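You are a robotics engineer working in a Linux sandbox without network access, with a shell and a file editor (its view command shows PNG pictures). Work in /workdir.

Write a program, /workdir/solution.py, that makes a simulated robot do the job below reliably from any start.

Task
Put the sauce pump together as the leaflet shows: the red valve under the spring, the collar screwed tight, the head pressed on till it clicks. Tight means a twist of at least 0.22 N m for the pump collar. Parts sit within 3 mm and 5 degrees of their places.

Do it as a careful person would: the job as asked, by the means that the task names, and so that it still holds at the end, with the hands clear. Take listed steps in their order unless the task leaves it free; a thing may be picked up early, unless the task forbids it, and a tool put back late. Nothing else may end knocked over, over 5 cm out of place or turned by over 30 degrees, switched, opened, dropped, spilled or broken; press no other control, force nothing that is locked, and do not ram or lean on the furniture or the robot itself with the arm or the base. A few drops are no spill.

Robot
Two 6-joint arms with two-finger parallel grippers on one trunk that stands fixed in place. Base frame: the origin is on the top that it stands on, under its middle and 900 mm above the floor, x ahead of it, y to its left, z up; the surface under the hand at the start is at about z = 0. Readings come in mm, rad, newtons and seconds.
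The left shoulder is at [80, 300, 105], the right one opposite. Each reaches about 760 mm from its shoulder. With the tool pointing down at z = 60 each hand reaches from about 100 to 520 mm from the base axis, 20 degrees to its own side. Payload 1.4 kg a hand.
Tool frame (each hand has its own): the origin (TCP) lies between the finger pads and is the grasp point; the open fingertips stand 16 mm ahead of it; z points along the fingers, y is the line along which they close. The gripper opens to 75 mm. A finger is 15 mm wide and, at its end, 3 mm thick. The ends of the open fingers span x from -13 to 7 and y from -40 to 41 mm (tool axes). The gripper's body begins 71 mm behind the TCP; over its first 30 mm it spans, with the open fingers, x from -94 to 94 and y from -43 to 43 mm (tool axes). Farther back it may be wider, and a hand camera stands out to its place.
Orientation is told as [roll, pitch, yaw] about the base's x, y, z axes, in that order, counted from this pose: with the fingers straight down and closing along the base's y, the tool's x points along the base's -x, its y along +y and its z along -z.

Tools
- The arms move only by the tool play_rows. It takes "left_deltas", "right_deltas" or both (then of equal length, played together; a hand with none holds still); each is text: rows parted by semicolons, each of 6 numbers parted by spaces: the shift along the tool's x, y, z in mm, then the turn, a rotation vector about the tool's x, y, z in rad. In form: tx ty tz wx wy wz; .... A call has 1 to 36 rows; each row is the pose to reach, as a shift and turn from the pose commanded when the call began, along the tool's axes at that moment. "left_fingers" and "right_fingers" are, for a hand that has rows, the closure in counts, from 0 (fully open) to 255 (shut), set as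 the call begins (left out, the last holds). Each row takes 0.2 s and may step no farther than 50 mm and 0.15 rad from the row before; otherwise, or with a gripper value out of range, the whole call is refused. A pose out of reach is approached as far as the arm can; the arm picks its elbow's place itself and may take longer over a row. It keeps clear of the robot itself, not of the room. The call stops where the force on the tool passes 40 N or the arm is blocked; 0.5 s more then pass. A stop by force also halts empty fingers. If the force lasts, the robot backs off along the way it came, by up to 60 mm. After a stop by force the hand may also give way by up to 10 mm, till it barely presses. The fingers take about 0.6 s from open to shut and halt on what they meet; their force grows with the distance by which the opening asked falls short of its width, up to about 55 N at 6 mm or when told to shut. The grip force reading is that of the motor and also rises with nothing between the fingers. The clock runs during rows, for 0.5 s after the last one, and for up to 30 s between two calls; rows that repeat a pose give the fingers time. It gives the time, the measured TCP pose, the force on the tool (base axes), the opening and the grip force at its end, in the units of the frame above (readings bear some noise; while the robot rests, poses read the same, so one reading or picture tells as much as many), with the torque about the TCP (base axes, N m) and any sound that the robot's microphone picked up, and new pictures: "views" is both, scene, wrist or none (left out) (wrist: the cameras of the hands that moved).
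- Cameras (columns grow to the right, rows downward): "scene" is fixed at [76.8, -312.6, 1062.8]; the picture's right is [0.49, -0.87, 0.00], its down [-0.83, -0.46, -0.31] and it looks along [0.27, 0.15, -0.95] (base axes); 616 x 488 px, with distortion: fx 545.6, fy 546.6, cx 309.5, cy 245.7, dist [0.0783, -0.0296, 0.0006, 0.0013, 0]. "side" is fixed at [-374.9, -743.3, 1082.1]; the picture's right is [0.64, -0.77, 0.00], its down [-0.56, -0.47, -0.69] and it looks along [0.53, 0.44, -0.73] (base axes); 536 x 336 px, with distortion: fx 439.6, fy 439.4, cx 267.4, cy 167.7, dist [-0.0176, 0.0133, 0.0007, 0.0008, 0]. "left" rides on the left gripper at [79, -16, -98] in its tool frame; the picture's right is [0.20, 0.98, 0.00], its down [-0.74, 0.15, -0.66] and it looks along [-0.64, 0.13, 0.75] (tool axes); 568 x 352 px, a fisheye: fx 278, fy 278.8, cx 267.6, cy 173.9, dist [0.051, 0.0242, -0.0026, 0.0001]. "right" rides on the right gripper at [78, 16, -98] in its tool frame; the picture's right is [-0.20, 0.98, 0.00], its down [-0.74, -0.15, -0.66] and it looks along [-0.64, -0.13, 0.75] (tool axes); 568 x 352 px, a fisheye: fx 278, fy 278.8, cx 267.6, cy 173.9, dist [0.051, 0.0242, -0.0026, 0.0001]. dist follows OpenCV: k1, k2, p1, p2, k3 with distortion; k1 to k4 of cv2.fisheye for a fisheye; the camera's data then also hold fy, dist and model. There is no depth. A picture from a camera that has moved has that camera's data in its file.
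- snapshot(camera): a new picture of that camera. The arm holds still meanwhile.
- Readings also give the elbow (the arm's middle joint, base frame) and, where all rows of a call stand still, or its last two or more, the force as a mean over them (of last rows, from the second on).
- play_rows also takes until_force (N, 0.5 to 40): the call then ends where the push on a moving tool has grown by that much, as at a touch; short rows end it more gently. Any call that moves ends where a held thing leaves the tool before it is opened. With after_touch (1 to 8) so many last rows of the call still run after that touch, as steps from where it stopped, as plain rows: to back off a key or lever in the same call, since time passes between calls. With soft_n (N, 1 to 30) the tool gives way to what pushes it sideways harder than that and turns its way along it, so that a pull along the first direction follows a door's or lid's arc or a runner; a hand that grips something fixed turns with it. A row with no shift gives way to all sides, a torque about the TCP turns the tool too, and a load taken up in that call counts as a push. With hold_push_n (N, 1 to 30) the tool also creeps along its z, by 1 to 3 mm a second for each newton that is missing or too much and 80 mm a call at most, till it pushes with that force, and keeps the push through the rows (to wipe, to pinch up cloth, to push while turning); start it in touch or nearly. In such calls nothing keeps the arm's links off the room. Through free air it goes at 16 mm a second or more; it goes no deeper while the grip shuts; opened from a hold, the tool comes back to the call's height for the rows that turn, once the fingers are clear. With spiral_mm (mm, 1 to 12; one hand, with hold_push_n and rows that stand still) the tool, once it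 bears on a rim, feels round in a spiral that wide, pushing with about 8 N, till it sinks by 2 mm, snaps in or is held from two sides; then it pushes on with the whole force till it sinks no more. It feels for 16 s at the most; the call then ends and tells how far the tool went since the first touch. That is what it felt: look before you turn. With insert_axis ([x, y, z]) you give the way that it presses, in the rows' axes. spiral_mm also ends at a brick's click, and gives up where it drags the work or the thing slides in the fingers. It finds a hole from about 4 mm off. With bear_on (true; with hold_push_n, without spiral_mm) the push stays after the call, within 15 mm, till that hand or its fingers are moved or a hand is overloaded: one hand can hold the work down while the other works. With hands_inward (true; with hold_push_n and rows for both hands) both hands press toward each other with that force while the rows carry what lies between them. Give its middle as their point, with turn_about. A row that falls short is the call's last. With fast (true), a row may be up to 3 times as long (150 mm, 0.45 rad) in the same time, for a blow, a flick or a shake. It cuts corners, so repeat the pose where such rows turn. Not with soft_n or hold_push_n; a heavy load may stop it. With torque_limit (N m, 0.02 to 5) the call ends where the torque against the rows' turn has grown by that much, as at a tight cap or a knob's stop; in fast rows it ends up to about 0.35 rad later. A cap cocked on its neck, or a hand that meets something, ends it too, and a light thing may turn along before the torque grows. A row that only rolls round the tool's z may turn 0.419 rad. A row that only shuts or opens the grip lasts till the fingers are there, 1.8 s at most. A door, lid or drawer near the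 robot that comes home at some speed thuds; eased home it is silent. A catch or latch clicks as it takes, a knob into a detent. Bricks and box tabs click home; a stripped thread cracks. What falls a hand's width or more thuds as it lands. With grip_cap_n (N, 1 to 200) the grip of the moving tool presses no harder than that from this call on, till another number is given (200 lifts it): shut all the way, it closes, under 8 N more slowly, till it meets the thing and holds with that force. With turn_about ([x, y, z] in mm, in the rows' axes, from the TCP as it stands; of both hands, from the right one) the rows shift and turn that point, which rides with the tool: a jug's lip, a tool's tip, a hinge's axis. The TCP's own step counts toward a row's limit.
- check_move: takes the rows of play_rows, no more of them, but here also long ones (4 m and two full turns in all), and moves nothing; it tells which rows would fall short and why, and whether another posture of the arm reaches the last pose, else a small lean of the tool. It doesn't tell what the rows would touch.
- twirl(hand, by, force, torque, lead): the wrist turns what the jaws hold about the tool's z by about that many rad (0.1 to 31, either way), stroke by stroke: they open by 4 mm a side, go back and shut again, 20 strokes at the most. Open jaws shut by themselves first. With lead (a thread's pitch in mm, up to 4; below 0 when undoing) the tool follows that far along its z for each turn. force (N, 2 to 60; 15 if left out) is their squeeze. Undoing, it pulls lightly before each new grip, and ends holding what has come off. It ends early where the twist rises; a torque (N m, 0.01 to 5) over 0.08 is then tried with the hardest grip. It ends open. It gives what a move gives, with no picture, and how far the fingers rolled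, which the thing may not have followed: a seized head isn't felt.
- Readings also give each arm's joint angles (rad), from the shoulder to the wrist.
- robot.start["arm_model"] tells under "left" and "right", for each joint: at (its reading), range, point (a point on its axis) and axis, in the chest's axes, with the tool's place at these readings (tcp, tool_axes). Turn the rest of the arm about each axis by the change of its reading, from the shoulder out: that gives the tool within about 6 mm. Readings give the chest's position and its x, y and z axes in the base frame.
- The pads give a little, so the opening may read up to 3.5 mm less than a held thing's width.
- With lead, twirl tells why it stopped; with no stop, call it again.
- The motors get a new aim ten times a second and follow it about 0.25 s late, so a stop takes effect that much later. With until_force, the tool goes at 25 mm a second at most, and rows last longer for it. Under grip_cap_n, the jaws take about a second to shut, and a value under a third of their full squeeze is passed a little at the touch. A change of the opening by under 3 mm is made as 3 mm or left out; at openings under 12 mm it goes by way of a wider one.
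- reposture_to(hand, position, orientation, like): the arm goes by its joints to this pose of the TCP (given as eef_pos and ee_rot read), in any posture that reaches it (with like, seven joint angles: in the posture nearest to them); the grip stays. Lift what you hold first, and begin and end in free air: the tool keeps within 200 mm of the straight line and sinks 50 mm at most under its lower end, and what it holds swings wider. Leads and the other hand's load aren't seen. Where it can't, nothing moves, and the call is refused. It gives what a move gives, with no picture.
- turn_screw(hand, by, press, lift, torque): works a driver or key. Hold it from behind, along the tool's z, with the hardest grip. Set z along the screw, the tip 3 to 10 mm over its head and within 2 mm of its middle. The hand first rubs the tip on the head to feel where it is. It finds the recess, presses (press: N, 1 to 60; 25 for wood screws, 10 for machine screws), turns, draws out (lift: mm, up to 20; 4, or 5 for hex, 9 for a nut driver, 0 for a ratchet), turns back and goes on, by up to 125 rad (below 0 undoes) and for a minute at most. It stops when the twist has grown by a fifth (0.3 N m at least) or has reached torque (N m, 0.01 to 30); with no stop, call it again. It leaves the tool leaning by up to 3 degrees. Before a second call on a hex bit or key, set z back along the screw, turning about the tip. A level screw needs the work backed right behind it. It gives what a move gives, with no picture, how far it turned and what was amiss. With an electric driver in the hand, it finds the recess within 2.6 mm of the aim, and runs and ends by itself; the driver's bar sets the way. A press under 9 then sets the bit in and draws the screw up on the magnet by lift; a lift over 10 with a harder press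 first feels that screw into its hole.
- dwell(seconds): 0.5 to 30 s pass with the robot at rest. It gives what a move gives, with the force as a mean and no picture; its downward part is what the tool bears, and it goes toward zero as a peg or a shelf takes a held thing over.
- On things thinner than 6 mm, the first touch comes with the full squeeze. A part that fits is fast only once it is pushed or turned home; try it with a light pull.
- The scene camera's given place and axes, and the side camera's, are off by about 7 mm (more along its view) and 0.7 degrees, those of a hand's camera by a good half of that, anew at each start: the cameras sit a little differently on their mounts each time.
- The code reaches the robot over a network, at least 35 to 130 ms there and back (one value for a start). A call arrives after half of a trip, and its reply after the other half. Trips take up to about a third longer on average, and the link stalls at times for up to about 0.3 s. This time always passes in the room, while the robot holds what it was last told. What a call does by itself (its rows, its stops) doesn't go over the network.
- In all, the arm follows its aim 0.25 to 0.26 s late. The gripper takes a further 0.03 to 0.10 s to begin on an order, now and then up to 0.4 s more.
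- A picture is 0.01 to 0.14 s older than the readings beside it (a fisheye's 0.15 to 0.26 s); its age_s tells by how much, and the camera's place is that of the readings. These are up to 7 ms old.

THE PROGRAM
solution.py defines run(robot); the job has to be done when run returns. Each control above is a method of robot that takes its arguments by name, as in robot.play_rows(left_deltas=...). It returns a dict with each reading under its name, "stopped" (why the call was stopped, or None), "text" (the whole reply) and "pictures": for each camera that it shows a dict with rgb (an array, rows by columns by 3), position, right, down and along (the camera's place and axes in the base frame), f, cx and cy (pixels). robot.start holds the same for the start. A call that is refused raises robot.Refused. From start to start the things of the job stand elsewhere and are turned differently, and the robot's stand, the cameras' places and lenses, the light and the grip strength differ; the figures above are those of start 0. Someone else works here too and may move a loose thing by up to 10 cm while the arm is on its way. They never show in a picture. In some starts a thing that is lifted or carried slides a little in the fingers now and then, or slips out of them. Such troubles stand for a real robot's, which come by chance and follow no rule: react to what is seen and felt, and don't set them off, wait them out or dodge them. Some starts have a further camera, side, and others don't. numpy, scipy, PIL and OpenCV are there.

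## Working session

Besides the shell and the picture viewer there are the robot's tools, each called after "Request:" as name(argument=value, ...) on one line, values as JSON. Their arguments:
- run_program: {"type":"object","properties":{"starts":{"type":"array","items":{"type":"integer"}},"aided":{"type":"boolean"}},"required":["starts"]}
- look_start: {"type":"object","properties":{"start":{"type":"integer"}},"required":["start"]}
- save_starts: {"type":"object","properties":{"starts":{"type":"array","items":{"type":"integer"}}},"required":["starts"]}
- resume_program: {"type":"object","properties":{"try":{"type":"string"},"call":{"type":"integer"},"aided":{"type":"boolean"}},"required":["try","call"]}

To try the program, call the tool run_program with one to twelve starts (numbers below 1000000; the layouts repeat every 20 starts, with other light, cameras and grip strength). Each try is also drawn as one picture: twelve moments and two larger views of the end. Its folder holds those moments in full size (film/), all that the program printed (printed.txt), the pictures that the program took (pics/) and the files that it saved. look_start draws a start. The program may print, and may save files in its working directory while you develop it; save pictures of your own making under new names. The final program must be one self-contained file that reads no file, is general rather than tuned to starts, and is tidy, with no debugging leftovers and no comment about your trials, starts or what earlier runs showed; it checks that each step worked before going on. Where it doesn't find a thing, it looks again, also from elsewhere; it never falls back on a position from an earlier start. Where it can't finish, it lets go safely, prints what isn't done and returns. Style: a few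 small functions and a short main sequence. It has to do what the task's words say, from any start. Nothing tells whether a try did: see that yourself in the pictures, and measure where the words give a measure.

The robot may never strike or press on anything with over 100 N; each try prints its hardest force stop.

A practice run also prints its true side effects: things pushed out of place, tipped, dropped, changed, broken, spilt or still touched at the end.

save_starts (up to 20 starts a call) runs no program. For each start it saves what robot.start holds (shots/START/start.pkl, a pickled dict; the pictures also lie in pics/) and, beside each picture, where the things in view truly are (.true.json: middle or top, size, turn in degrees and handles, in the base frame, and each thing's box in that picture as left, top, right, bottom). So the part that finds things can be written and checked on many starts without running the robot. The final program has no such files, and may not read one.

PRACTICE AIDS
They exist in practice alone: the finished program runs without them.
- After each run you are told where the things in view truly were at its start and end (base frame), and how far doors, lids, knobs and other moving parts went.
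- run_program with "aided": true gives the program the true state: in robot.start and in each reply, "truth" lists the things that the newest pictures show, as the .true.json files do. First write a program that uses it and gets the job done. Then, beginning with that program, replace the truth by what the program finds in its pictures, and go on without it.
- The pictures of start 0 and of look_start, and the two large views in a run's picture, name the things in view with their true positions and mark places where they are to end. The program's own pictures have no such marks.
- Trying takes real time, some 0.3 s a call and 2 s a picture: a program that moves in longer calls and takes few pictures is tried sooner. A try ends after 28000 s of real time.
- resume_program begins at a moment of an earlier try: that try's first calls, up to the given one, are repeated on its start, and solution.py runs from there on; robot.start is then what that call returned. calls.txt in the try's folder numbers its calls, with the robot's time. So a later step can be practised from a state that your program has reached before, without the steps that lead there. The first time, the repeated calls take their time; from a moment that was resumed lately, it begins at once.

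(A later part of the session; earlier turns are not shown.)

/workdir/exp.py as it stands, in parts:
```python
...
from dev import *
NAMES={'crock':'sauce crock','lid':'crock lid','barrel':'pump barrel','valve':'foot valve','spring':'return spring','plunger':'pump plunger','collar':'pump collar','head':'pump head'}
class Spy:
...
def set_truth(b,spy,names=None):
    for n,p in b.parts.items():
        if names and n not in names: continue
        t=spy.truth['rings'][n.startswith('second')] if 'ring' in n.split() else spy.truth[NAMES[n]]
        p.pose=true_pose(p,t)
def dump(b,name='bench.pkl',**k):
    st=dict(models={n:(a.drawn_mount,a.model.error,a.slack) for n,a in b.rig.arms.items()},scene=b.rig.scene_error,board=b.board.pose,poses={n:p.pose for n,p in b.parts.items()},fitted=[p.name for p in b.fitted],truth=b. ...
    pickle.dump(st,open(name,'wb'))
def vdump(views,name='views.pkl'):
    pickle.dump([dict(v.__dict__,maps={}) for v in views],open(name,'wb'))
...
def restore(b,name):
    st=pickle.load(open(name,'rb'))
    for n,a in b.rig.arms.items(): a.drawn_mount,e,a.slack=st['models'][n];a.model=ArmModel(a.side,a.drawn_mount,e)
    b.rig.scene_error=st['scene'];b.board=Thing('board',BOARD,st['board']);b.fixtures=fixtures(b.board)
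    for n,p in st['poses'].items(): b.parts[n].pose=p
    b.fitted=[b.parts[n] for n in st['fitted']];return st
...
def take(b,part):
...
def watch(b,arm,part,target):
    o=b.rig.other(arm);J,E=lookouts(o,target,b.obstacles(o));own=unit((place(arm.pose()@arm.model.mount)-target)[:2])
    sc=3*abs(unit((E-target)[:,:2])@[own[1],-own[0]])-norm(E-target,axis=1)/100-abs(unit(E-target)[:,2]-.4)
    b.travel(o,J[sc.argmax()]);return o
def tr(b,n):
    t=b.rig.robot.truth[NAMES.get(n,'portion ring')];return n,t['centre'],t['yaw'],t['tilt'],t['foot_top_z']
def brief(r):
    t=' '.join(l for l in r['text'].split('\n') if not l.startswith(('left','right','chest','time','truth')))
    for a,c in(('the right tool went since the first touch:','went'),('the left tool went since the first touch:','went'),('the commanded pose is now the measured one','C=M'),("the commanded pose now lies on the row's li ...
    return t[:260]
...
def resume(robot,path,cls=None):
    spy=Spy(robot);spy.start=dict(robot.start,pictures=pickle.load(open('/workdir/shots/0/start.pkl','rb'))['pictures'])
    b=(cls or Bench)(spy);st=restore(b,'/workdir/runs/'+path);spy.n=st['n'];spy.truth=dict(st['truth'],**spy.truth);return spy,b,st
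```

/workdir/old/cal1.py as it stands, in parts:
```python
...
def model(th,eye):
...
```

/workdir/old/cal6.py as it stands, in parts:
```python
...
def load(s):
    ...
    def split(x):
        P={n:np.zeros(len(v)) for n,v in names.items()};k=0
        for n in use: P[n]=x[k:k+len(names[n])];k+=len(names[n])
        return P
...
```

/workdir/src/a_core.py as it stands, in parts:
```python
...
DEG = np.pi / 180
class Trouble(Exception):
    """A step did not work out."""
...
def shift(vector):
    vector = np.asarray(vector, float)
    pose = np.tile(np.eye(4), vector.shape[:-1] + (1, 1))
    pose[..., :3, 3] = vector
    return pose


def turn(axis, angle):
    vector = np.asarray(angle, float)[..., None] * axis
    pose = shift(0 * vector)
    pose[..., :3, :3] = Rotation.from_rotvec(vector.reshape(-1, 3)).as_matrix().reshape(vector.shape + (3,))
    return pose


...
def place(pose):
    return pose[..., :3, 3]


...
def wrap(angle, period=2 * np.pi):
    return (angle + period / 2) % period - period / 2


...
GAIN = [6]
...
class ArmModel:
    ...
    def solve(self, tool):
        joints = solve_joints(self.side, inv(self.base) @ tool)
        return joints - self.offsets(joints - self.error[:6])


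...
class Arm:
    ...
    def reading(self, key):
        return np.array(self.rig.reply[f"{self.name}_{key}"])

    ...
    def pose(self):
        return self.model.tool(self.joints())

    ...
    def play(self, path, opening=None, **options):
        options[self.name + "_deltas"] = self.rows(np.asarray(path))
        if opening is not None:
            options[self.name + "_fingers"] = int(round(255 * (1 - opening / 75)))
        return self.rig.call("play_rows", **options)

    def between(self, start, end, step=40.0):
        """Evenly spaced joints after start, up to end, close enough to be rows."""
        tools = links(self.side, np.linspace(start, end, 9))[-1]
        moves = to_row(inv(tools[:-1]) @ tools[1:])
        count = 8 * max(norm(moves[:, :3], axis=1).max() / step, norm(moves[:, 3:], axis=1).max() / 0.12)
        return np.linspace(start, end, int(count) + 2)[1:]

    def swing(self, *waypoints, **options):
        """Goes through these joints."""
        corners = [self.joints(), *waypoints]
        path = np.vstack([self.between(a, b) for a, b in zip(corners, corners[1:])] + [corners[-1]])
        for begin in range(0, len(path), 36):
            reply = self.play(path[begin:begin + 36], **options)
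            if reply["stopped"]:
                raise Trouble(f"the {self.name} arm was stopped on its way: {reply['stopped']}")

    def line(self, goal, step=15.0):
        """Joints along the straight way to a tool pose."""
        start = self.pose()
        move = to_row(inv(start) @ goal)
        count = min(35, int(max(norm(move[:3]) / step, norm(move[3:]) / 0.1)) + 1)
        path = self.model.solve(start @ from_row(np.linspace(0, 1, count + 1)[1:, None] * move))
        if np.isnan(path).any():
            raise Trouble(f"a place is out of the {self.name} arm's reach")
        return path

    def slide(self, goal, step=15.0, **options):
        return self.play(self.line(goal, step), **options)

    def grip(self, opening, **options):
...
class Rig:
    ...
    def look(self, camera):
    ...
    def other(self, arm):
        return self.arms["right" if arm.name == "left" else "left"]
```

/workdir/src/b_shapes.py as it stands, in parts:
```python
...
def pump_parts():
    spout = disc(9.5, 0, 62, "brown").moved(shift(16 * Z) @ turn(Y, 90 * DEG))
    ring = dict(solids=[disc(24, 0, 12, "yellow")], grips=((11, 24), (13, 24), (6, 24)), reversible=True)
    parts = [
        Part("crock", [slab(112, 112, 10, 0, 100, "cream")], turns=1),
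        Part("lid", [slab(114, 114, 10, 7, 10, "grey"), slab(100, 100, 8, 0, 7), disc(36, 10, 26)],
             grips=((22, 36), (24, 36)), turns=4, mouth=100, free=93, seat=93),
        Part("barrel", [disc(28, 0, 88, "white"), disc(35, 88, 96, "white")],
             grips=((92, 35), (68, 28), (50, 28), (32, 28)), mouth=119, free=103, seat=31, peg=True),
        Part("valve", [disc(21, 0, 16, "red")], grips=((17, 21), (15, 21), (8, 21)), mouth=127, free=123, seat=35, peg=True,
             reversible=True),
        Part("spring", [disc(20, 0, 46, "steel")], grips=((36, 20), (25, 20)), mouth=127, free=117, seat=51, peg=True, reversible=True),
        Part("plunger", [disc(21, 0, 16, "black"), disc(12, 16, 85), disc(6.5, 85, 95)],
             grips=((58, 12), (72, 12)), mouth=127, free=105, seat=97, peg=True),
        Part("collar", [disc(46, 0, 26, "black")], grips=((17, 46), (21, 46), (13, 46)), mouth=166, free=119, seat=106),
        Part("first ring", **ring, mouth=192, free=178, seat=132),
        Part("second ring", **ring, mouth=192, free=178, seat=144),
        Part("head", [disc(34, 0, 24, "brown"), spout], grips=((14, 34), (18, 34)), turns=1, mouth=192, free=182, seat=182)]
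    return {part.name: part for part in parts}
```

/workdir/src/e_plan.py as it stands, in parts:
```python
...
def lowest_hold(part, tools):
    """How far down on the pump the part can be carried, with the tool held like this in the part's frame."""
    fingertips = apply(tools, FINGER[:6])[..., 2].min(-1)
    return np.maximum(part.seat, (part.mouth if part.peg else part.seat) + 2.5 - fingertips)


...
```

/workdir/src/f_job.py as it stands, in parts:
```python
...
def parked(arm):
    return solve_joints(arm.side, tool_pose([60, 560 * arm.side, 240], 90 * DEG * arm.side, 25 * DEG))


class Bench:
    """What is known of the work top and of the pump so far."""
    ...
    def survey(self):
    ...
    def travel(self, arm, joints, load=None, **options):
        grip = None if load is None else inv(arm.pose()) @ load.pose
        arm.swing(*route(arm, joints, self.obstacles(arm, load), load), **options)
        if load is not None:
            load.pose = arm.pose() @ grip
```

```bash
cd /workdir; python - <<'E'
s=open('src/a_core.py').read()
s=s.replace('''        return self.play(self.line(goal, step), **options)
''','''        path = self.line(goal, step)
        return self.play([*path, path[-1], path[-1]], **options)

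    def nudge(self, move):
        """Shifts the tool's command; returns the part of the shift that the tool did not follow."""
        before = self.pose()
        self.slide(shift(move) @ before)
        return move - place(self.pose()) + place(before)
''')
s=s.replace("count = min(35, int(","count = min(34, int(")
s=s.replace("+ [corners[-1]])","+ 2 * [corners[-1]])")
open('src/a_core.py','w').write(s)
E
cat >> exp.py <<'E'
def shorten(v,most): return v*min(1,most/max(norm(v),1e-9))
def hover(arm,goal,tip,tol=.6,n=8):
    for k in range(n):
        arm.slide(goal if k==0 else shift(e)@arm.pose())
        e=place(goal@shift(tip))-place(arm.pose()@shift(tip))
        if norm(e[:2])<tol and abs(e[2])<1.2: break
    return k+1
def feel(arm,tip,hole,inside,press=1.6,side=2.0,pitch=.9,wide=3.2,log=None):
    at=lambda:place(arm.pose()@shift(tip))
    wound=np.zeros(3);k=0;low=at()[2]
    for n in range(90):
        a=np.sqrt(4*np.pi*k*.8/pitch);r=a*pitch/2/np.pi
        if r>wide: return False,n
        aim=hole+r*np.array([np.cos(a),np.sin(a)])
        want=np.r_[shorten(aim-at()[:2]+wound[:2],side),-press]
        wound=wound+arm.nudge(want-wound)
        if log is not None: log.append((k,*at(),*wound,*arm.reading('ft_force')))
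        if at()[2]<inside: return True,n
        if at()[2]>low-.5: k+=1
        low=min(low,at()[2])
    return False,n
E
cat > solution.py <<'E'
import sys;sys.path.insert(0,'/workdir')
from exp import *
def run(robot):
    spy,b,st=resume(robot,'009_start6/b_lid.pkl')
    arm=b.rig.arms[st['arm']];o=b.rig.other(arm);grip=st['grip'];end=st['end'];part=b.parts['lid'];arm.slide(shift(5*Z)@arm.pose())
    def truth():
        b.rig.look(o.name);return spy.truth['crock lid'],spy.truth['sauce crock']
    l,c=truth();now=place(arm.pose()@grip);hole=now[:2]+np.subtract(c['centre'],l['centre'])[:2];dz=l['centre'][2]-13-now[2];print('dz',dz,l['yaw'],l['tilt'],l['foot_top_z'])
    at=lambda xy,z:shift([*xy,z+12-dz])@shift(-place(end))@end@turn(Z,(c['yaw']-l['yaw'])*DEG)@inv(grip);LL=[]
    for gain,off in((6,(0,0)),(0,(0,0)),(6,(2,0)),(0,(0,-2)),(6,(-1.5,1.5)),(0,(1.5,1.5)),(6,(0,0))):
        GAIN[0]=6;arm.slide(shift(14*Z)@arm.pose());log=[]
        n=hover(arm,at(hole+off,part.mouth+3),place(grip));GAIN[0]=gain
        ok,m=feel(arm,place(grip),hole+off,12+95.5-dz,log=log);LL.append(np.array(log)-[0,*hole,12-dz,0,0,0,0,0,0])
        p1=place(arm.pose()@grip)-[*hole,12-dz];l2,c2=truth()
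        print(gain,off,n,ok,m,p1,l2['centre'],l2['yaw'],l2['tilt'],c2['centre'],c2['yaw'])
    pickle.dump(LL,open('log.pkl','wb'))
E
```

```text
(no output)
```

Request:
resume_program(try="009_start6", call=61, aided=true)

```text
start 6: the program ran to its end; ended at 295 s after 165 calls; force stops 0; side effects: pump lid is still touched; picture: runs/014_start6/film.png
truly, at the start (base frame, mm): sauce crock middle [395.0, -165.0, 62.0], turned 13.0 degrees; crock lid middle [288.0, -9.0, 25.0], turned 91.0 degrees; pump barrel middle [386.0, -1.0, 60.0], turned -67.0 degrees; foot valve middle [451.0, -43.0, 20.0], turned 90.0 degrees; return spring middle [243.0, -307.0, 35.0], turned 166.0 degrees; pump plunger middle [410.0, -295.0, 60.0], turned -90.0 degrees; portion ring middle [457.0, -352.0, 18.0], turned -88.0 degrees; portion ring middle [235.0, -369.0, 18.0], turned 18.0 degrees; pump collar middle [300.0, -355.0, 25.0], turned 33.0 degrees; pump head middle [305.0, -457.0, 24.0], turned 10.0 degrees; cup of grounds middle [370.0, 330.0, 33.0], turned -90.0 degrees; roasted bean jar middle [410.0, 200.0, 50.0], turned -90.0 degrees; pump drying board middle [335.0, -170.0, 14.0], turned -90.0 degrees; probe thermometer middle [249.0, 293.0, 9.0], turned -100.0 degrees; print key middle [593.0, -310.0, 79.0], slid to -0.0 (shut 0.0, open 3.0); label printer middle [610.0, -270.0, 51.0], turned -90.0 degrees
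truly, at the end (base frame, mm): sauce crock middle [395.0, -165.0, 62.0], turned 13.0 degrees; crock lid middle [395.0, -165.0, 120.0], turned 13.0 degrees; pump barrel middle [386.0, -1.0, 60.0], turned -67.0 degrees; foot valve middle [451.0, -43.0, 20.0], turned 90.0 degrees; return spring middle [243.0, -307.0, 35.0], turned 166.0 degrees; pump plunger middle [410.0, -295.0, 60.0], turned -90.0 degrees; portion ring middle [457.0, -352.0, 18.0], turned -88.0 degrees; portion ring middle [235.0, -369.0, 18.0], turned 18.0 degrees; pump collar middle [300.0, -355.0, 25.0], turned 33.0 degrees; pump head middle [305.0, -457.0, 24.0], turned 10.0 degrees; pump drying board middle [335.0, -170.0, 14.0], turned -90.0 degrees; sauce pump leaflet middle [615.0, 28.0, 133.0], turned -92.0 degrees; print key middle [593.0, -310.0, 79.0], slid to -0.0 (shut 0.0, open 3.0); roasted bean jar middle [410.0, 200.0, 50.0], turned -90.0 degrees; label printer middle [610.0, -270.0, 51.0], turned -90.0 degrees; label printer cover middle [661.0, -270.0, 91.0], turned to -0.0 degrees (shut 0.0, open 95.0)
truly, parts that move: print key slides from 0 (shut) to 3 (open) mm: -0 at the start, -0 to -0 on the way, -0 at the end; label printer cover turns from 0 (shut) to 95 (open) degrees: -0 at the start, -0 to -0 on the way, -0 at the end
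dz 1.367335412901312 12.0 0 [123.0, 150.0]
6 (0, 0) 3 True 2 [ 0.41 -1.66 94.1 ] [395.0, -165.0, 120.0] 13.0 0 [395.0, -165.0, 62.0] 13.0
0 (0, 0) 1 True 6 [-0.32 -0.36 94.66] [395.0, -165.0, 120.0] 13.0 1 [395.0, -165.0, 62.0] 13.0
6 (2, 0) 1 True 26 [-0.46  0.62 95.49] [395.0, -164.0, 121.0] 13.0 1 [395.0, -165.0, 62.0] 13.0
0 (0, -2) 2 True 44 [-0.34  0.56 95.07] [395.0, -165.0, 121.0] 14.0 1 [395.0, -165.0, 62.0] 13.0
6 (-1.5, 1.5) 2 True 10 [-0.28 -0.47 95.25] [395.0, -164.0, 121.0] 13.0 1 [395.0, -165.0, 62.0] 13.0
0 (1.5, 1.5) 3 True 15 [ 0.11 -0.85 94.73] [395.0, -165.0, 120.0] 14.0 0 [395.0, -165.0, 62.0] 13.0
6 (0, 0) 3 True 24 [ 0.77 -1.04 95.07] [395.0, -165.0, 120.0] 13.0 1 [395.0, -165.0, 62.0] 13.0
```

```bash
cd /workdir; python - <<'E'
import pickle,numpy as np
np.set_printoptions(precision=1,suppress=True,linewidth=170)
LL=pickle.load(open('runs/014_start6/log.pkl','rb'))
for i in(0,1,2,4,6): print(i);print(LL[i][:27])
E
```

```text
0
[[  0.   -0.6  -0.6 100.2   0.6   0.6   0.3   1.5   1.4  -0.7]
 [  0.   -0.6   0.4  97.8   1.1   0.1   0.7  -2.4  -1.9  -1.3]
 [  0.    0.4  -1.7  94.1   0.8   1.8   2.2  -0.1   1.8   0.2]]
1
[[  0.   -0.1   0.1 101.8   0.1  -0.1   0.5   2.4   1.   -0.7]
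 [  0.    0.7   0.3 101.1  -0.5  -0.3  -0.9   2.3   1.2  -0.7]
 [  0.   -0.1  -0.   99.5  -0.5  -0.3  -0.    1.8   1.7  -1.1]
 [  0.   -0.2  -0.1  98.1  -0.3  -0.2  -0.1   1.   -0.5  -0.9]
 [  0.    0.4   0.   97.4  -0.7  -0.2  -0.9   0.6   0.9  -0.5]
 [  0.   -0.1  -0.3  95.8  -0.6   0.   -0.1   1.6   0.4  -1.1]
 [  0.   -0.3  -0.4  94.7  -0.3   0.4  -0.4   1.8   1.1  -1.5]]
2
[[  0.    1.1   0.8 102.6   0.9  -0.8  -0.8  -0.2  -0.6  -1.2]
 [  0.    2.7  -0.3 101.   -0.1  -0.2   0.    0.    0.2  -1.5]
 [  0.    1.    1.   99.8   0.8  -1.3  -0.4   1.6  -0.5  -1.4]
 [  0.    1.   -0.4  98.9   1.2  -0.1  -0.7   0.1   1.3   1.5]
 [  0.    0.8  -0.5  97.7   2.1   0.3  -0.5  -3.3  -0.7  -0.3]
 [  0.    0.8  -0.2  97.7   2.    0.2  -1.6  -2.9  -1.7   0.1]
 [  1.    0.8  -0.2  97.7   2.    0.3  -1.6  -2.1  -1.3  -0.1]
 [  2.    1.3  -0.9  98.    1.5   0.6  -1.8  -1.9   0.8   0.3]
 [  3.    1.1  -1.   97.7   2.1   0.8  -1.3  -1.4   0.1   3.3]
 [  4.    1.   -0.4  97.9   1.8   0.4  -1.8  -2.5  -1.5   0.5]
 [  5.    0.7   0.1  97.7   2.1   0.5  -1.4  -1.2  -0.4   2.7]
 [  6.    0.5   0.6  97.7   2.    0.4  -1.6  -1.4  -0.5   0. ]
 [  7.    0.6   0.8  97.7   1.9   0.2  -1.6  -0.8  -1.    0.8]
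 [  8.    0.9  -0.2  97.7   1.5   0.4  -1.5  -2.9  -1.5  -2.8]
 [  9.    1.2  -0.5  97.8   1.2   0.   -1.8  -3.2  -1.   -3. ]
 [ 10.    0.7  -0.5  97.5   1.8  -0.9  -1.3   0.6   0.1   1.5]
 [ 11.    0.8  -0.9  97.7   1.6  -0.6  -1.8  -0.2   1.3   1.8]
 [ 12.    1.5  -1.4  97.8   1.3  -0.   -1.7  -3.9  -0.4   0.5]
 [ 13.    1.5  -1.4  97.8   2.    0.3  -1.6  -2.1  -0.1   1.2]
 [ 14.    1.5  -0.3  97.8   1.8  -0.5  -1.6  -3.4  -1.4  -0.5]
 [ 15.    1.    0.   97.4   2.4  -0.1  -1.2  -2.   -1.8  -1.3]
 [ 16.    1.    0.1  97.5   1.9   0.5  -1.7  -1.5   0.4  -0.7]
 [ 17.    1.2   1.4  97.7   1.6  -0.2  -1.8  -1.9  -1.9  -1.3]
 [ 18.    1.2   1.5  97.7   1.9   0.3  -1.6  -2.6  -3.1  -2.6]
 [ 19.    1.2   1.7  97.7   1.7   0.5  -1.6  -3.1  -2.   -2.1]
 [ 20.   -1.    0.5  96.2   3.2   1.2  -0.1   2.4   0.8  -1.3]
 [ 20.   -0.5   0.6  95.5   1.4   0.8  -0.9   1.8   0.2  -1.3]]
4
[[  0.   -1.6   1.4 102.3   0.1   0.1  -0.1   2.1   0.2  -1.1]
 [  0.   -1.4   1.8 101.3   0.   -0.2  -0.6   0.6   1.1  -1.8]
 [  0.   -0.8   0.2 100.4  -0.7   1.1  -0.7   1.3   1.2  -1. ]
 [  0.   -1.1   0.5 100.   -0.7   1.4  -1.2   0.9   0.2  -1. ]
 [  1.   -1.3   0.8  99.8  -0.9   1.3  -1.4   2.    0.7  -0.8]
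 [  2.   -1.5   0.6  99.5  -1.    1.5  -1.2   2.1   0.7   0.1]
 [  3.   -1.3   0.6  99.2  -0.4   2.   -1.3  -0.8  -1.8   0.7]
 [  4.   -0.8  -0.1  98.9  -0.3   2.6  -1.3   0.6  -0.5   2.6]
 [  5.   -0.6  -0.2  98.8  -0.4   2.1  -1.4   1.2   0.    0.3]
 [  6.   -0.3  -0.1  97.   -0.9   1.8   0.1   1.3   1.6  -1.3]
 [  6.   -0.3  -0.5  95.2  -1.    2.1   0.2   0.9   1.4  -1.9]]
6
[[  0.   -0.4  -0.7 100.4   0.4   0.6   1.1   0.8   0.8  -1.8]
 [  0.    0.2   0.1  98.9   0.3   0.6  -0.2   0.2   0.1  -1.1]
 [  0.    0.4  -0.   98.5  -0.1   0.6  -1.2   1.    0.3  -0.9]
 [  1.    0.6  -0.3  97.6  -0.9   0.6  -0.6   2.7   1.5   0.1]
 [  1.    0.7  -0.1  97.3  -1.8   0.6  -1.3   2.2   0.3   0.1]
 [  2.    1.   -1.1  97.   -2.4   1.   -1.3   0.8   0.    2.2]
 [  3.    1.3  -1.   96.6  -1.9   1.   -1.2  -2.7  -1.   -0.3]
 [  4.    1.4   0.1  96.8  -1.5   0.3  -1.8  -2.3  -2.6  -1. ]
 [  5.    1.3   0.2  97.2  -1.8   0.6  -1.9   0.5  -0.7   3.1]
 [  6.    1.4   0.3  97.2  -2.    0.7  -1.6  -1.1  -1.9  -1.8]
 [  7.    1.3  -0.2  96.9  -1.8   0.9  -1.3  -2.2  -2.   -1.5]
 [  8.    1.6  -0.8  97.4  -2.3   1.1  -2.   -0.2  -0.2  -1.8]
 [  9.    1.7  -1.2  98.   -2.    0.9  -2.2   3.4   2.   -1.5]
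 [ 10.    1.8  -1.7  98.2  -2.1   0.8  -1.9   0.5   0.   -2.4]
 [ 11.    1.8  -1.7  98.3  -1.9   0.5  -1.7   1.3   0.2  -2. ]
 [ 12.    1.9  -1.7  98.3  -2.    0.5  -1.6   0.6   1.1  -2.3]
 [ 13.    1.3  -1.9  97.4  -1.2   1.1  -0.6  -0.6   0.1  -2.5]
 [ 14.    1.2  -1.9  97.   -0.4   2.   -1.2  -0.9  -0.7  -2. ]
 [ 15.    1.3  -2.1  96.9  -0.1   2.1  -1.5  -1.4  -0.7  -0.3]
 [ 16.    1.7  -2.1  96.6  -0.4   2.   -1.3  -3.   -1.4   0.6]
 [ 17.    1.5  -2.2  95.9  -0.4   2.2  -0.9   1.    0.8  -0.7]
 [ 17.    1.8  -2.1  96.2  -0.6   1.9  -1.9   0.3   0.5  -1.6]
 [ 18.    1.5  -2.2  96.1  -0.5   2.   -1.5   1.1   1.4  -1. ]
 [ 19.    1.   -1.8  95.5  -0.3   1.3  -1.    1.9   1.2  -0.9]
 [ 20.    0.8  -1.   95.1  -0.6   1.1  -1.1   2.7   1.6   0.5]]
```

```bash
cd /workdir; python - <<'E'
s=open('exp.py').read()
i=s.index('def feel(')
s=s[:i]+'''def feel(arm,tip,hole,inside,press=1.6,side=4.0,pitch=.9,wide=3.2,log=None):
    at=lambda:place(arm.pose()@shift(tip))
    wound=np.zeros(3);k=0;low=at()[2];GAIN[0]=0
    try:
      for n in range(90):
        a=np.sqrt(4*np.pi*k*.8/pitch);r=a*pitch/2/np.pi
        if r>wide: return False,n
        aim=hole+r*np.array([np.cos(a),np.sin(a)])
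        want=np.r_[shorten(aim-at()[:2]+wound[:2],side),-press]
        wound=wound+arm.nudge(want-wound)
        if log is not None: log.append((k,*at(),*wound,*arm.reading('ft_force')))
        if at()[2]<inside: return True,n
        if at()[2]>low-.5: k+=1
        elif k==0: wound[:2]*=.5
        low=min(low,at()[2])
      return False,n
    finally: GAIN[0]=6
def sink(arm,tip,low,step=8,lag=3.5,log=None):
    at=lambda:place(arm.pose()@shift(tip));xy=at()[:2];wound=0;GAIN[0]=0
    for n in range(30):
        if at()[2]<low+.7 or wound<-lag: break
        wound+=arm.nudge(np.r_[.5*shorten(xy-at()[:2],1.5),max(low-at()[2],-step-wound)])[2]
        if log is not None: log.append((-1,*at(),0,0,wound,*arm.reading('ft_force')))
    GAIN[0]=6;return at()[2],wound
def tt(b,n):
    t=b.rig.robot.truth[NAMES.get(n,'portion ring')];return '%s %s y%.0f t%.0f %s'%(n,np.array(t['centre']),t['yaw'],t['tilt'],np.array(t['foot_top_z']))
BASE={'lid':'crock','barrel':'lid','valve':'barrel','spring':'barrel','plunger':'barrel','collar':'plunger','first ring':'plunger','second ring':'plunger','head':'plunger'}
def bring(b,n):
    spy=b.rig.robot;part=b.parts[n];c,grip=take(b,part);arm=c.arm
    at=lambda z:c.end@shift(z*Z)@inv(grip)
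    b.travel(arm,arm.model.solve(at(part.mouth+14)),part)
    o=watch(b,arm,part,place(c.end@shift(part.mouth*Z)));hover(arm,at(part.mouth+8),place(grip),1.5)
    part.pose=arm.pose()@grip;look(b,arm.name,part,'above');look(b,o.name,part,'above')
    if 'ring' in n.split(): t=min(spy.truth['rings'],key=lambda t:-t['centre'][2]-1000*(t['centre'][2]>200))
    else: t=spy.truth[NAMES[n]]
    h=max(S.corners[:,2].max() for S in part.solids);cen=place(part.pose@shift(h/2*Z+24*X*(n=='head')))
    e=np.subtract(t['centre'],cen);hole=np.array(spy.truth[NAMES[BASE[n]]]['centre'][:2])-e[:2]
    print('  above',t['centre'],t['tilt'],'truth-model',e,tt(b,BASE[n]))
    end=shift([*(hole-place(c.end)[:2]),12-e[2]-place(c.end)[2]])@c.end
    if n in('lid',): end=end@turn(Z,wrap((spy.truth['sauce crock']['yaw']-t['yaw'])*DEG,np.pi/2))
    dump(b,f'b_{n}.pkl',n=spy.n,grip=grip,end=end,arm=arm.name,width=c.width);print('  dumped',spy.n)
    return arm,grip,end,c.width
def put(b,n,arm,grip,end,width,depth=4):
    spy=b.rig.robot;part=b.parts[n];o=b.rig.other(arm);tip=place(grip);z0=place(end)[2];log=[]
    k=hover(arm,end@shift((part.mouth+3)*Z)@inv(grip),tip);part.pose=arm.pose()@grip;look(b,arm.name,part,'near');look(b,o.name,part,'near')
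    ok,m=feel(arm,tip,place(end)[:2],z0+part.mouth-depth,log=log);print('  feel',k,ok,m,place(arm.pose()@grip)-place(end))
    low=lowest_hold(part,inv(grip))
    if ok: z,w=sink(arm,tip,z0+low-2*(low==part.seat),log=log);print('  sink low %.1f z %.1f w %.1f'%(low,z-z0,w))
    pickle.dump(np.array(log)-[0,*place(end),0,0,0,0,0,0],open(f'log_{n}.pkl','wb'))
    part.pose=arm.pose()@grip;look(b,arm.name,part,'in');look(b,o.name,part,'in');dump(b,f'b_{n}_in.pkl',n=spy.n,grip=grip,end=end,arm=arm.name,width=width)
    if not ok: raise Trouble('not in')
def leave(b,n,arm,end,width):
    spy=b.rig.robot;part=b.parts[n];o=b.rig.other(arm)
    r=arm.grip(min(75,width+SPARE));print('  open',brief(r));arm.slide(arm.pose()@shift(-BACK_OFF*Z))
    part.pose=end@shift(part.seat*Z);b.fitted.append(part)
    look(b,arm.name,part,'after');look(b,o.name,part,'after');print('  ',[(t['centre'],t['tilt']) for t in spy.truth['rings']] if 'ring' in n.split() else tt(b,n),tt(b,'crock'))
    b.travel(o,parked(o));b.travel(arm,parked(arm),opening=75);look(b,'scene',part,'parked')
    dump(b,f'b_{n}_done.pkl',n=spy.n);print('  done',spy.n)
def resume(robot,path,cls=None):
    spy=Spy(robot);spy.start=dict(robot.start,pictures=pickle.load(open('/workdir/shots/0/start.pkl','rb'))['pictures'])
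    b=(cls or Bench)(spy);st=restore(b,'/workdir/runs/'+path);spy.n=st['n'];spy.truth=dict(st['truth'],**spy.truth);return spy,b,st
'''
open('exp.py','w').write(s)
s=open('src/b_shapes.py').read()
s=s.replace("mouth=100, free=93, seat=93","mouth=100, free=94, seat=94").replace("mouth=119, free=103, seat=31","mouth=120, free=103, seat=32").replace("mouth=127","mouth=128")
open('src/b_shapes.py','w').write(s)
E
cat > solution.py <<'E'
import sys;sys.path.insert(0,'/workdir')
from exp import *
def run(robot):
    spy=Spy(robot);b=Bench(spy)
    try:
        b.survey();set_truth(b,spy)
        for p in b.parts.values(): p.pose=shift(place(b.board.pose)-[*spy.truth['pump drying board']['centre'][:2],0])@p.pose
        dump(b,'b0.pkl',n=spy.n)
        for n in('lid','barrel','valve','spring','plunger'):
            arm,grip,end,width=bring(b,n);put(b,n,arm,grip,end,width);leave(b,n,arm,end,width)
    finally: vdump(b.views)
E
```

```text
(no output)
```

Request:
run_program(starts=[6,19], aided=true)

```text
start 6: the program crashed; ended at 18 s after 10 calls; force stops 0; side effects: none; picture: runs/015_start6/film.png
truly, at the start (base frame, mm): sauce crock middle [395.0, -165.0, 62.0], turned 13.0 degrees; crock lid middle [288.0, -9.0, 25.0], turned 91.0 degrees; pump barrel middle [386.0, -1.0, 60.0], turned -67.0 degrees; foot valve middle [451.0, -43.0, 20.0], turned 90.0 degrees; return spring middle [243.0, -307.0, 35.0], turned 166.0 degrees; pump plunger middle [410.0, -295.0, 60.0], turned -90.0 degrees; portion ring middle [457.0, -352.0, 18.0], turned -88.0 degrees; portion ring middle [235.0, -369.0, 18.0], turned 18.0 degrees; pump collar middle [300.0, -355.0, 25.0], turned 33.0 degrees; pump head middle [305.0, -457.0, 24.0], turned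 10.0 degrees; cup of grounds middle [370.0, 330.0, 33.0], turned -90.0 degrees; roasted bean jar middle [410.0, 200.0, 50.0], turned -90.0 degrees; pump drying board middle [335.0, -170.0, 14.0], turned -90.0 degrees; probe thermometer middle [249.0, 293.0, 9.0], turned -100.0 degrees; print key middle [593.0, -310.0, 79.0], slid to -0.0 (shut 0.0, open 3.0); label printer middle [610.0, -270.0, 51.0], turned -90.0 degrees
truly, at the end (base frame, mm): sauce crock middle [395.0, -165.0, 62.0], turned 13.0 degrees; crock lid middle [288.0, -9.0, 25.0], turned 91.0 degrees; pump barrel middle [386.0, -1.0, 60.0], turned -67.0 degrees; foot valve middle [451.0, -43.0, 20.0], turned 90.0 degrees; return spring middle [243.0, -307.0, 35.0], turned 166.0 degrees; pump plunger middle [410.0, -295.0, 60.0], turned -90.0 degrees; portion ring middle [457.0, -352.0, 18.0], turned -88.0 degrees; portion ring middle [235.0, -369.0, 18.0], turned 18.0 degrees; pump collar middle [300.0, -355.0, 25.0], turned 33.0 degrees; pump head middle [305.0, -457.0, 24.0], turned 10.0 degrees; roasted bean jar middle [410.0, 200.0, 50.0], turned -90.0 degrees; sauce pump leaflet middle [615.0, 28.0, 133.0], turned -92.0 degrees; cup of grounds middle [370.0, 330.0, 33.0], turned -90.0 degrees; probe thermometer middle [249.0, 293.0, 9.0], turned -100.0 degrees; sample pouch middle [320.0, -680.0, 6.0]; pump drying board middle [335.0, -170.0, 14.0], turned -90.0 degrees
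truly, parts that move: print key slides from 0 (shut) to 3 (open) mm: -0 at the start, -0 to -0 on the way, -0 at the end; label printer cover turns from 0 (shut) to 95 (open) degrees: -0 at the start, -0 to -0 on the way, -0 at the end; grinder crank turns from 0 (shut) to 360 (open) degrees: -0 at the start, -0 to -0 on the way, -0 at the end
Traceback (most recent call last):
  File "/workdir/src/a_core.py", line 331, in call
    self.reply = getattr(self.robot, control)(**options)
                 ~~~~~~~~~~~~~~~~~~~~~~~~~~~~^^^^^^^^^^^
  File "/workdir/exp.py", line 15, in f
    r=getattr(s.r,n)(**k);s.n+=1;s.note(r);return r
Refused: row 1 steps farther than a row can; nothing moved

The above exception was the direct cause of the following exception:

Traceback (most recent call last):
  File "solution.py", line 6, in run
    b.survey();set_truth(b,spy)
    ~~~~~~~~^^
  File "/workdir/src/f_job.py", line 24, in survey
    arm.swing(joints)
    ~~~~~~~~~^^^^^^^^
  File "/workdir/src/a_core.py", line 293, in swing
    reply = self.play(path[begin:begin + 36], **options)
  File "/workdir/src/a_core.py", line 279, in play
    return self.rig.call("play_rows", **options)
           ~~~~~~~~~~~~~^^^^^^^^^^^^^^^^^^^^^^^^
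  File "/workdir/src/a_core.py", line 333, in call
    raise Trouble(f"{control} was refused: {refusal}") from refusal
dev.Trouble: play_rows was refused: row 1 steps farther than a row can; nothing moved

start 19: the program crashed; ended at 19 s after 10 calls; force stops 0; side effects: none; picture: runs/015_start19/film.png
truly, at the start (base frame, mm): sauce crock middle [261.0, 34.0, 62.0], turned 159.0 degrees; crock lid middle [227.0, 350.0, 25.0], turned 97.0 degrees; pump barrel middle [408.0, -53.0, 60.0], turned 53.0 degrees; foot valve middle [346.0, 413.0, 20.0], turned 134.0 degrees; return spring middle [472.0, -138.0, 35.0], turned 82.0 degrees; pump plunger middle [426.0, 1.0, 60.0], turned -91.0 degrees; portion ring middle [449.0, 122.0, 18.0], turned -78.0 degrees; portion ring middle [461.0, 50.0, 18.0], turned 28.0 degrees; pump collar middle [329.0, 236.0, 25.0], turned 94.0 degrees; pump head middle [287.0, -92.0, 24.0], turned 74.0 degrees; sample pouch middle [320.0, -380.0, 6.0]; pump drying board middle [353.0, 127.0, 14.0], turned -91.0 degrees; roasted bean jar middle [410.0, 500.0, 50.0], turned -90.0 degrees; sauce pump leaflet middle [637.0, 325.0, 133.0], turned -91.0 degrees; sealer jaw middle [640.0, -301.0, 160.0], turned to -24.0 degrees (shut -24.0, open 0.0); sample pouch middle [320.0, -495.0, 6.0]
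truly, at the end (base frame, mm): sauce crock middle [261.0, 34.0, 62.0], turned 159.0 degrees; crock lid middle [227.0, 350.0, 25.0], turned 97.0 degrees; pump barrel middle [408.0, -53.0, 60.0], turned 53.0 degrees; foot valve middle [346.0, 413.0, 20.0], turned 134.0 degrees; return spring middle [472.0, -138.0, 35.0], turned 82.0 degrees; pump plunger middle [426.0, 1.0, 60.0], turned -91.0 degrees; portion ring middle [449.0, 122.0, 18.0], turned -78.0 degrees; portion ring middle [461.0, 50.0, 18.0], turned 28.0 degrees; pump collar middle [329.0, 236.0, 25.0], turned 94.0 degrees; pump head middle [287.0, -92.0, 24.0], turned 74.0 degrees; pump drying board middle [353.0, 127.0, 14.0], turned -91.0 degrees; print key middle [593.0, -10.0, 79.0], slid to -0.0 (shut 0.0, open 3.0); label printer cover middle [661.0, 30.0, 91.0], turned to -0.0 degrees (shut 0.0, open 95.0); label printer middle [610.0, 30.0, 51.0], turned -90.0 degrees; sample pouch middle [320.0, -495.0, 6.0]; sauce pump leaflet middle [637.0, 325.0, 133.0], turned -91.0 degrees
truly, parts that move: sealer jaw turns from -24 (shut) to 0 (open) degrees: -24 at the start, -24 to -24 on the way, -24 at the end; sealer timer dial turns from 0 (shut) to 100 (open) degrees: 0 at the start, 0 to 0 on the way, 0 at the end; print key slides from 0 (shut) to 3 (open) mm: -0 at the start, -0 to -0 on the way, -0 at the end; label printer cover turns from 0 (shut) to 95 (open) degrees: -0 at the start, -0 to -0 on the way, -0 at the end
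Traceback (most recent call last):
  File "/workdir/src/a_core.py", line 331, in call
    self.reply = getattr(self.robot, control)(**options)
                 ~~~~~~~~~~~~~~~~~~~~~~~~~~~~^^^^^^^^^^^
  File "/workdir/exp.py", line 15, in f
    r=getattr(s.r,n)(**k);s.n+=1;s.note(r);return r
Refused: row 1 steps farther than a row can; nothing moved

The above exception was the direct cause of the following exception:

Traceback (most recent call last):
  File "solution.py", line 6, in run
    b.survey();set_truth(b,spy)
    ~~~~~~~~^^
  File "/workdir/src/f_job.py", line 24, in survey
    arm.swing(joints)
    ~~~~~~~~~^^^^^^^^
  File "/workdir/src/a_core.py", line 293, in swing
    reply = self.play(path[begin:begin + 36], **options)
  File "/workdir/src/a_core.py", line 279, in play
    return self.rig.call("play_rows", **options)
           ~~~~~~~~~~~~~^^^^^^^^^^^^^^^^^^^^^^^^
  File "/workdir/src/a_core.py", line 333, in call
    raise Trouble(f"{control} was refused: {refusal}") from refusal
dev.Trouble: play_rows was refused: row 1 steps farther than a row can; nothing moved
```

```bash
cd /workdir; sed -i 's|norm(moves\[:, 3:\], axis=1).max() / 0.12|norm(moves[:, 3:], axis=1).max() / 0.1|; s|def between(self, start, end, step=40.0)|def between(self, start, end, step=35.0)|; s|norm(move\[3:\]) / 0.1))|norm(move[3:]) / 0.08))|' src/a_core.py
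cat >> exp.py <<'E'
import traceback
def oops():
    t=traceback.format_exc().strip().split('\n');print('OOPS',[l.strip().replace('File "/workdir/','')[-45:] for l in t if l.strip().startswith('File')][-5:],t[-1])
E
sed -i 's/    finally: vdump/    except Exception: oops()\n    finally: vdump/' solution.py
```

```text
(no output)
```

Request:
run_program(starts=[6,19], aided=true)

```text
start 6: the program ran to its end; ended at 189 s after 113 calls; force stops 0; side effects: pump lid is still touched; picture: runs/016_start6/film.png
truly, at the start (base frame, mm): sauce crock middle [395.0, -165.0, 62.0], turned 13.0 degrees; crock lid middle [288.0, -9.0, 25.0], turned 91.0 degrees; pump barrel middle [386.0, -1.0, 60.0], turned -67.0 degrees; foot valve middle [451.0, -43.0, 20.0], turned 90.0 degrees; return spring middle [243.0, -307.0, 35.0], turned 166.0 degrees; pump plunger middle [410.0, -295.0, 60.0], turned -90.0 degrees; portion ring middle [457.0, -352.0, 18.0], turned -88.0 degrees; portion ring middle [235.0, -369.0, 18.0], turned 18.0 degrees; pump collar middle [300.0, -355.0, 25.0], turned 33.0 degrees; pump head middle [305.0, -457.0, 24.0], turned 10.0 degrees; cup of grounds middle [370.0, 330.0, 33.0], turned -90.0 degrees; roasted bean jar middle [410.0, 200.0, 50.0], turned -90.0 degrees; pump drying board middle [335.0, -170.0, 14.0], turned -90.0 degrees; probe thermometer middle [249.0, 293.0, 9.0], turned -100.0 degrees; print key middle [593.0, -310.0, 79.0], slid to -0.0 (shut 0.0, open 3.0); label printer middle [610.0, -270.0, 51.0], turned -90.0 degrees
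truly, at the end (base frame, mm): sauce crock middle [395.0, -165.0, 62.0], turned 13.0 degrees; crock lid middle [391.0, -167.0, 129.0], turned 12.0 degrees; pump barrel middle [386.0, -1.0, 60.0], turned -67.0 degrees; foot valve middle [451.0, -43.0, 20.0], turned 90.0 degrees; return spring middle [243.0, -307.0, 35.0], turned 166.0 degrees; pump plunger middle [410.0, -295.0, 60.0], turned -90.0 degrees; portion ring middle [457.0, -352.0, 18.0], turned -88.0 degrees; portion ring middle [235.0, -369.0, 18.0], turned 18.0 degrees; pump collar middle [300.0, -355.0, 25.0], turned 33.0 degrees; pump head middle [305.0, -457.0, 24.0], turned 10.0 degrees; pump drying board middle [335.0, -170.0, 14.0], turned -90.0 degrees; sauce pump leaflet middle [615.0, 28.0, 133.0], turned -92.0 degrees; print key middle [593.0, -310.0, 79.0], slid to -0.0 (shut 0.0, open 3.0); roasted bean jar middle [410.0, 200.0, 50.0], turned -90.0 degrees; label printer middle [610.0, -270.0, 51.0], turned -90.0 degrees; label printer cover middle [661.0, -270.0, 91.0], turned to -0.0 degrees (shut 0.0, open 95.0)
truly, parts that move: print key slides from 0 (shut) to 3 (open) mm: -0 at the start, -0 to -0 on the way, -0 at the end; label printer cover turns from 0 (shut) to 95 (open) degrees: -0 at the start, -0 to -0 on the way, -0 at the end; grinder crank turns from 0 (shut) to 360 (open) degrees: -0 at the start, -0 to -0 on the way, -0 at the end
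lid right score 14.6 lean 25 h 24 cpu 0.8
  grip 2.0 #48 [287.03 -14.6   42.5 ] F [-1.1  0.5  0. ] T [-0.01  0.1  -0.01] op 35.6 | 
  above [395.0, -164.0, 133.0] 1 truth-model [-1.03  2.17  1.03] crock [ 395. -165.   62.] y13 t0 [ 12. 112.]
  dumped 57
  feel 3 False 49 [ -3.68  -1.27 103.83]
OOPS ['File "solution.py", line 10, in run', 'exp.py", line 137, in put'] dev.Trouble: not in

start 19: the program ran to its end; ended at 332 s after 202 calls; force stops 0; side effects: pump barrel is still touched; pump valve is still touched; picture: runs/016_start19/film.png
truly, at the start (base frame, mm): sauce crock middle [261.0, 34.0, 62.0], turned 159.0 degrees; crock lid middle [227.0, 350.0, 25.0], turned 97.0 degrees; pump barrel middle [408.0, -53.0, 60.0], turned 53.0 degrees; foot valve middle [346.0, 413.0, 20.0], turned 134.0 degrees; return spring middle [472.0, -138.0, 35.0], turned 82.0 degrees; pump plunger middle [426.0, 1.0, 60.0], turned -91.0 degrees; portion ring middle [449.0, 122.0, 18.0], turned -78.0 degrees; portion ring middle [461.0, 50.0, 18.0], turned 28.0 degrees; pump collar middle [329.0, 236.0, 25.0], turned 94.0 degrees; pump head middle [287.0, -92.0, 24.0], turned 74.0 degrees; sample pouch middle [320.0, -380.0, 6.0]; pump drying board middle [353.0, 127.0, 14.0], turned -91.0 degrees; roasted bean jar middle [410.0, 500.0, 50.0], turned -90.0 degrees; sauce pump leaflet middle [637.0, 325.0, 133.0], turned -91.0 degrees; sealer jaw middle [640.0, -301.0, 160.0], turned to -24.0 degrees (shut -24.0, open 0.0); sample pouch middle [320.0, -495.0, 6.0]
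truly, at the end (base frame, mm): sauce crock middle [262.0, 34.0, 62.0], turned 159.0 degrees; crock lid middle [262.0, 33.0, 119.0], turned -21.0 degrees; pump barrel middle [262.0, 34.0, 94.0], turned 67.0 degrees; foot valve middle [262.0, 34.0, 146.0], turned 40.0 degrees; return spring middle [472.0, -138.0, 35.0], turned 82.0 degrees; pump plunger middle [427.0, 1.0, 60.0], turned -91.0 degrees; portion ring middle [449.0, 122.0, 18.0], turned -78.0 degrees; portion ring middle [461.0, 50.0, 18.0], turned 28.0 degrees; pump collar middle [329.0, 236.0, 25.0], turned 94.0 degrees; pump head middle [288.0, -92.0, 24.0], turned 74.0 degrees; pump drying board middle [353.0, 127.0, 14.0], turned -91.0 degrees; print key middle [593.0, -10.0, 79.0], slid to -0.0 (shut 0.0, open 3.0); label printer middle [610.0, 30.0, 51.0], turned -90.0 degrees; sample pouch middle [320.0, -380.0, 6.0]; label printer cover middle [661.0, 30.0, 91.0], turned to -0.0 degrees (shut 0.0, open 95.0)
truly, parts that move: sealer jaw turns from -24 (shut) to 0 (open) degrees: -24 at the start, -24 to -24 on the way, -24 at the end; sealer timer dial turns from 0 (shut) to 100 (open) degrees: 0 at the start, 0 to 0 on the way, 0 at the end; print key slides from 0 (shut) to 3 (open) mm: -0 at the start, -0 to -0 on the way, -0 at the end; label printer cover turns from 0 (shut) to 95 (open) degrees: -0 at the start, -0 to -0 on the way, -0 at the end
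lid left score 14.6 lean 25 h 22 cpu 0.4
  grip 2.0 #48 [227.93 345.21  40.58] F [-4.6 -0.9 18.3] T [-0.15 -0.2  -0.03] op 35.0 | 
  above [259.0, 35.0, 131.0] 2 truth-model [-1.94 -0.01 -2.21] crock [261.  34.  62.] y159 t0 [ 12. 112.]
  dumped 55
  feel 1 True 7 [ 0.24 -0.13 95.99]
  sink low 94.0 z 94.1 w -4.6
  open 
   lid [261.  34. 119.] y-22 t0 [106. 132.] crock [261.  34.  62.] y159 t0 [ 12. 112.]
  done 77
barrel left score 15.5 lean 35 h 92 cpu 0.4
  grip 0.2 #87 [408.1  -47.17 110.77] F [-1.8  0.9  0.5] T [-0.01 -0.02  0.01] op 33.0 | 
  above [258.0, 33.0, 187.0] 1 truth-model [-2.51 -1.51 -0.24] lid [261.  34. 119.] y-22 t0 [106. 132.]
  dumped 95
  feel 1 True 2 [ -0.63   0.05 114.89]
  sink low 39.1 z 40.4 w -4.0
  open 
   barrel [262.  33. 101.] y68 t2 [ 52. 149.] crock [261.  34.  62.] y159 t0 [ 12. 112.]
  done 124
valve left score 13.3 lean 25 h 17 cpu 0.4
  grip 1.6 #135 [343.4  409.87  34.03] F [0.2 0.3 2.8] T [-0.01  0.05  0.02] op 19.0 | 
  above [260.0, 33.0, 154.0] 2 truth-model [-0.99 -0.98 -2.24] barrel [262.  33. 100.] y68 t1 [ 52. 149.]
  dumped 148
  feel 1 False 49 [ -0.29  -0.76 125.36]
OOPS ['File "solution.py", line 10, in run', 'exp.py", line 137, in put'] dev.Trouble: not in
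```

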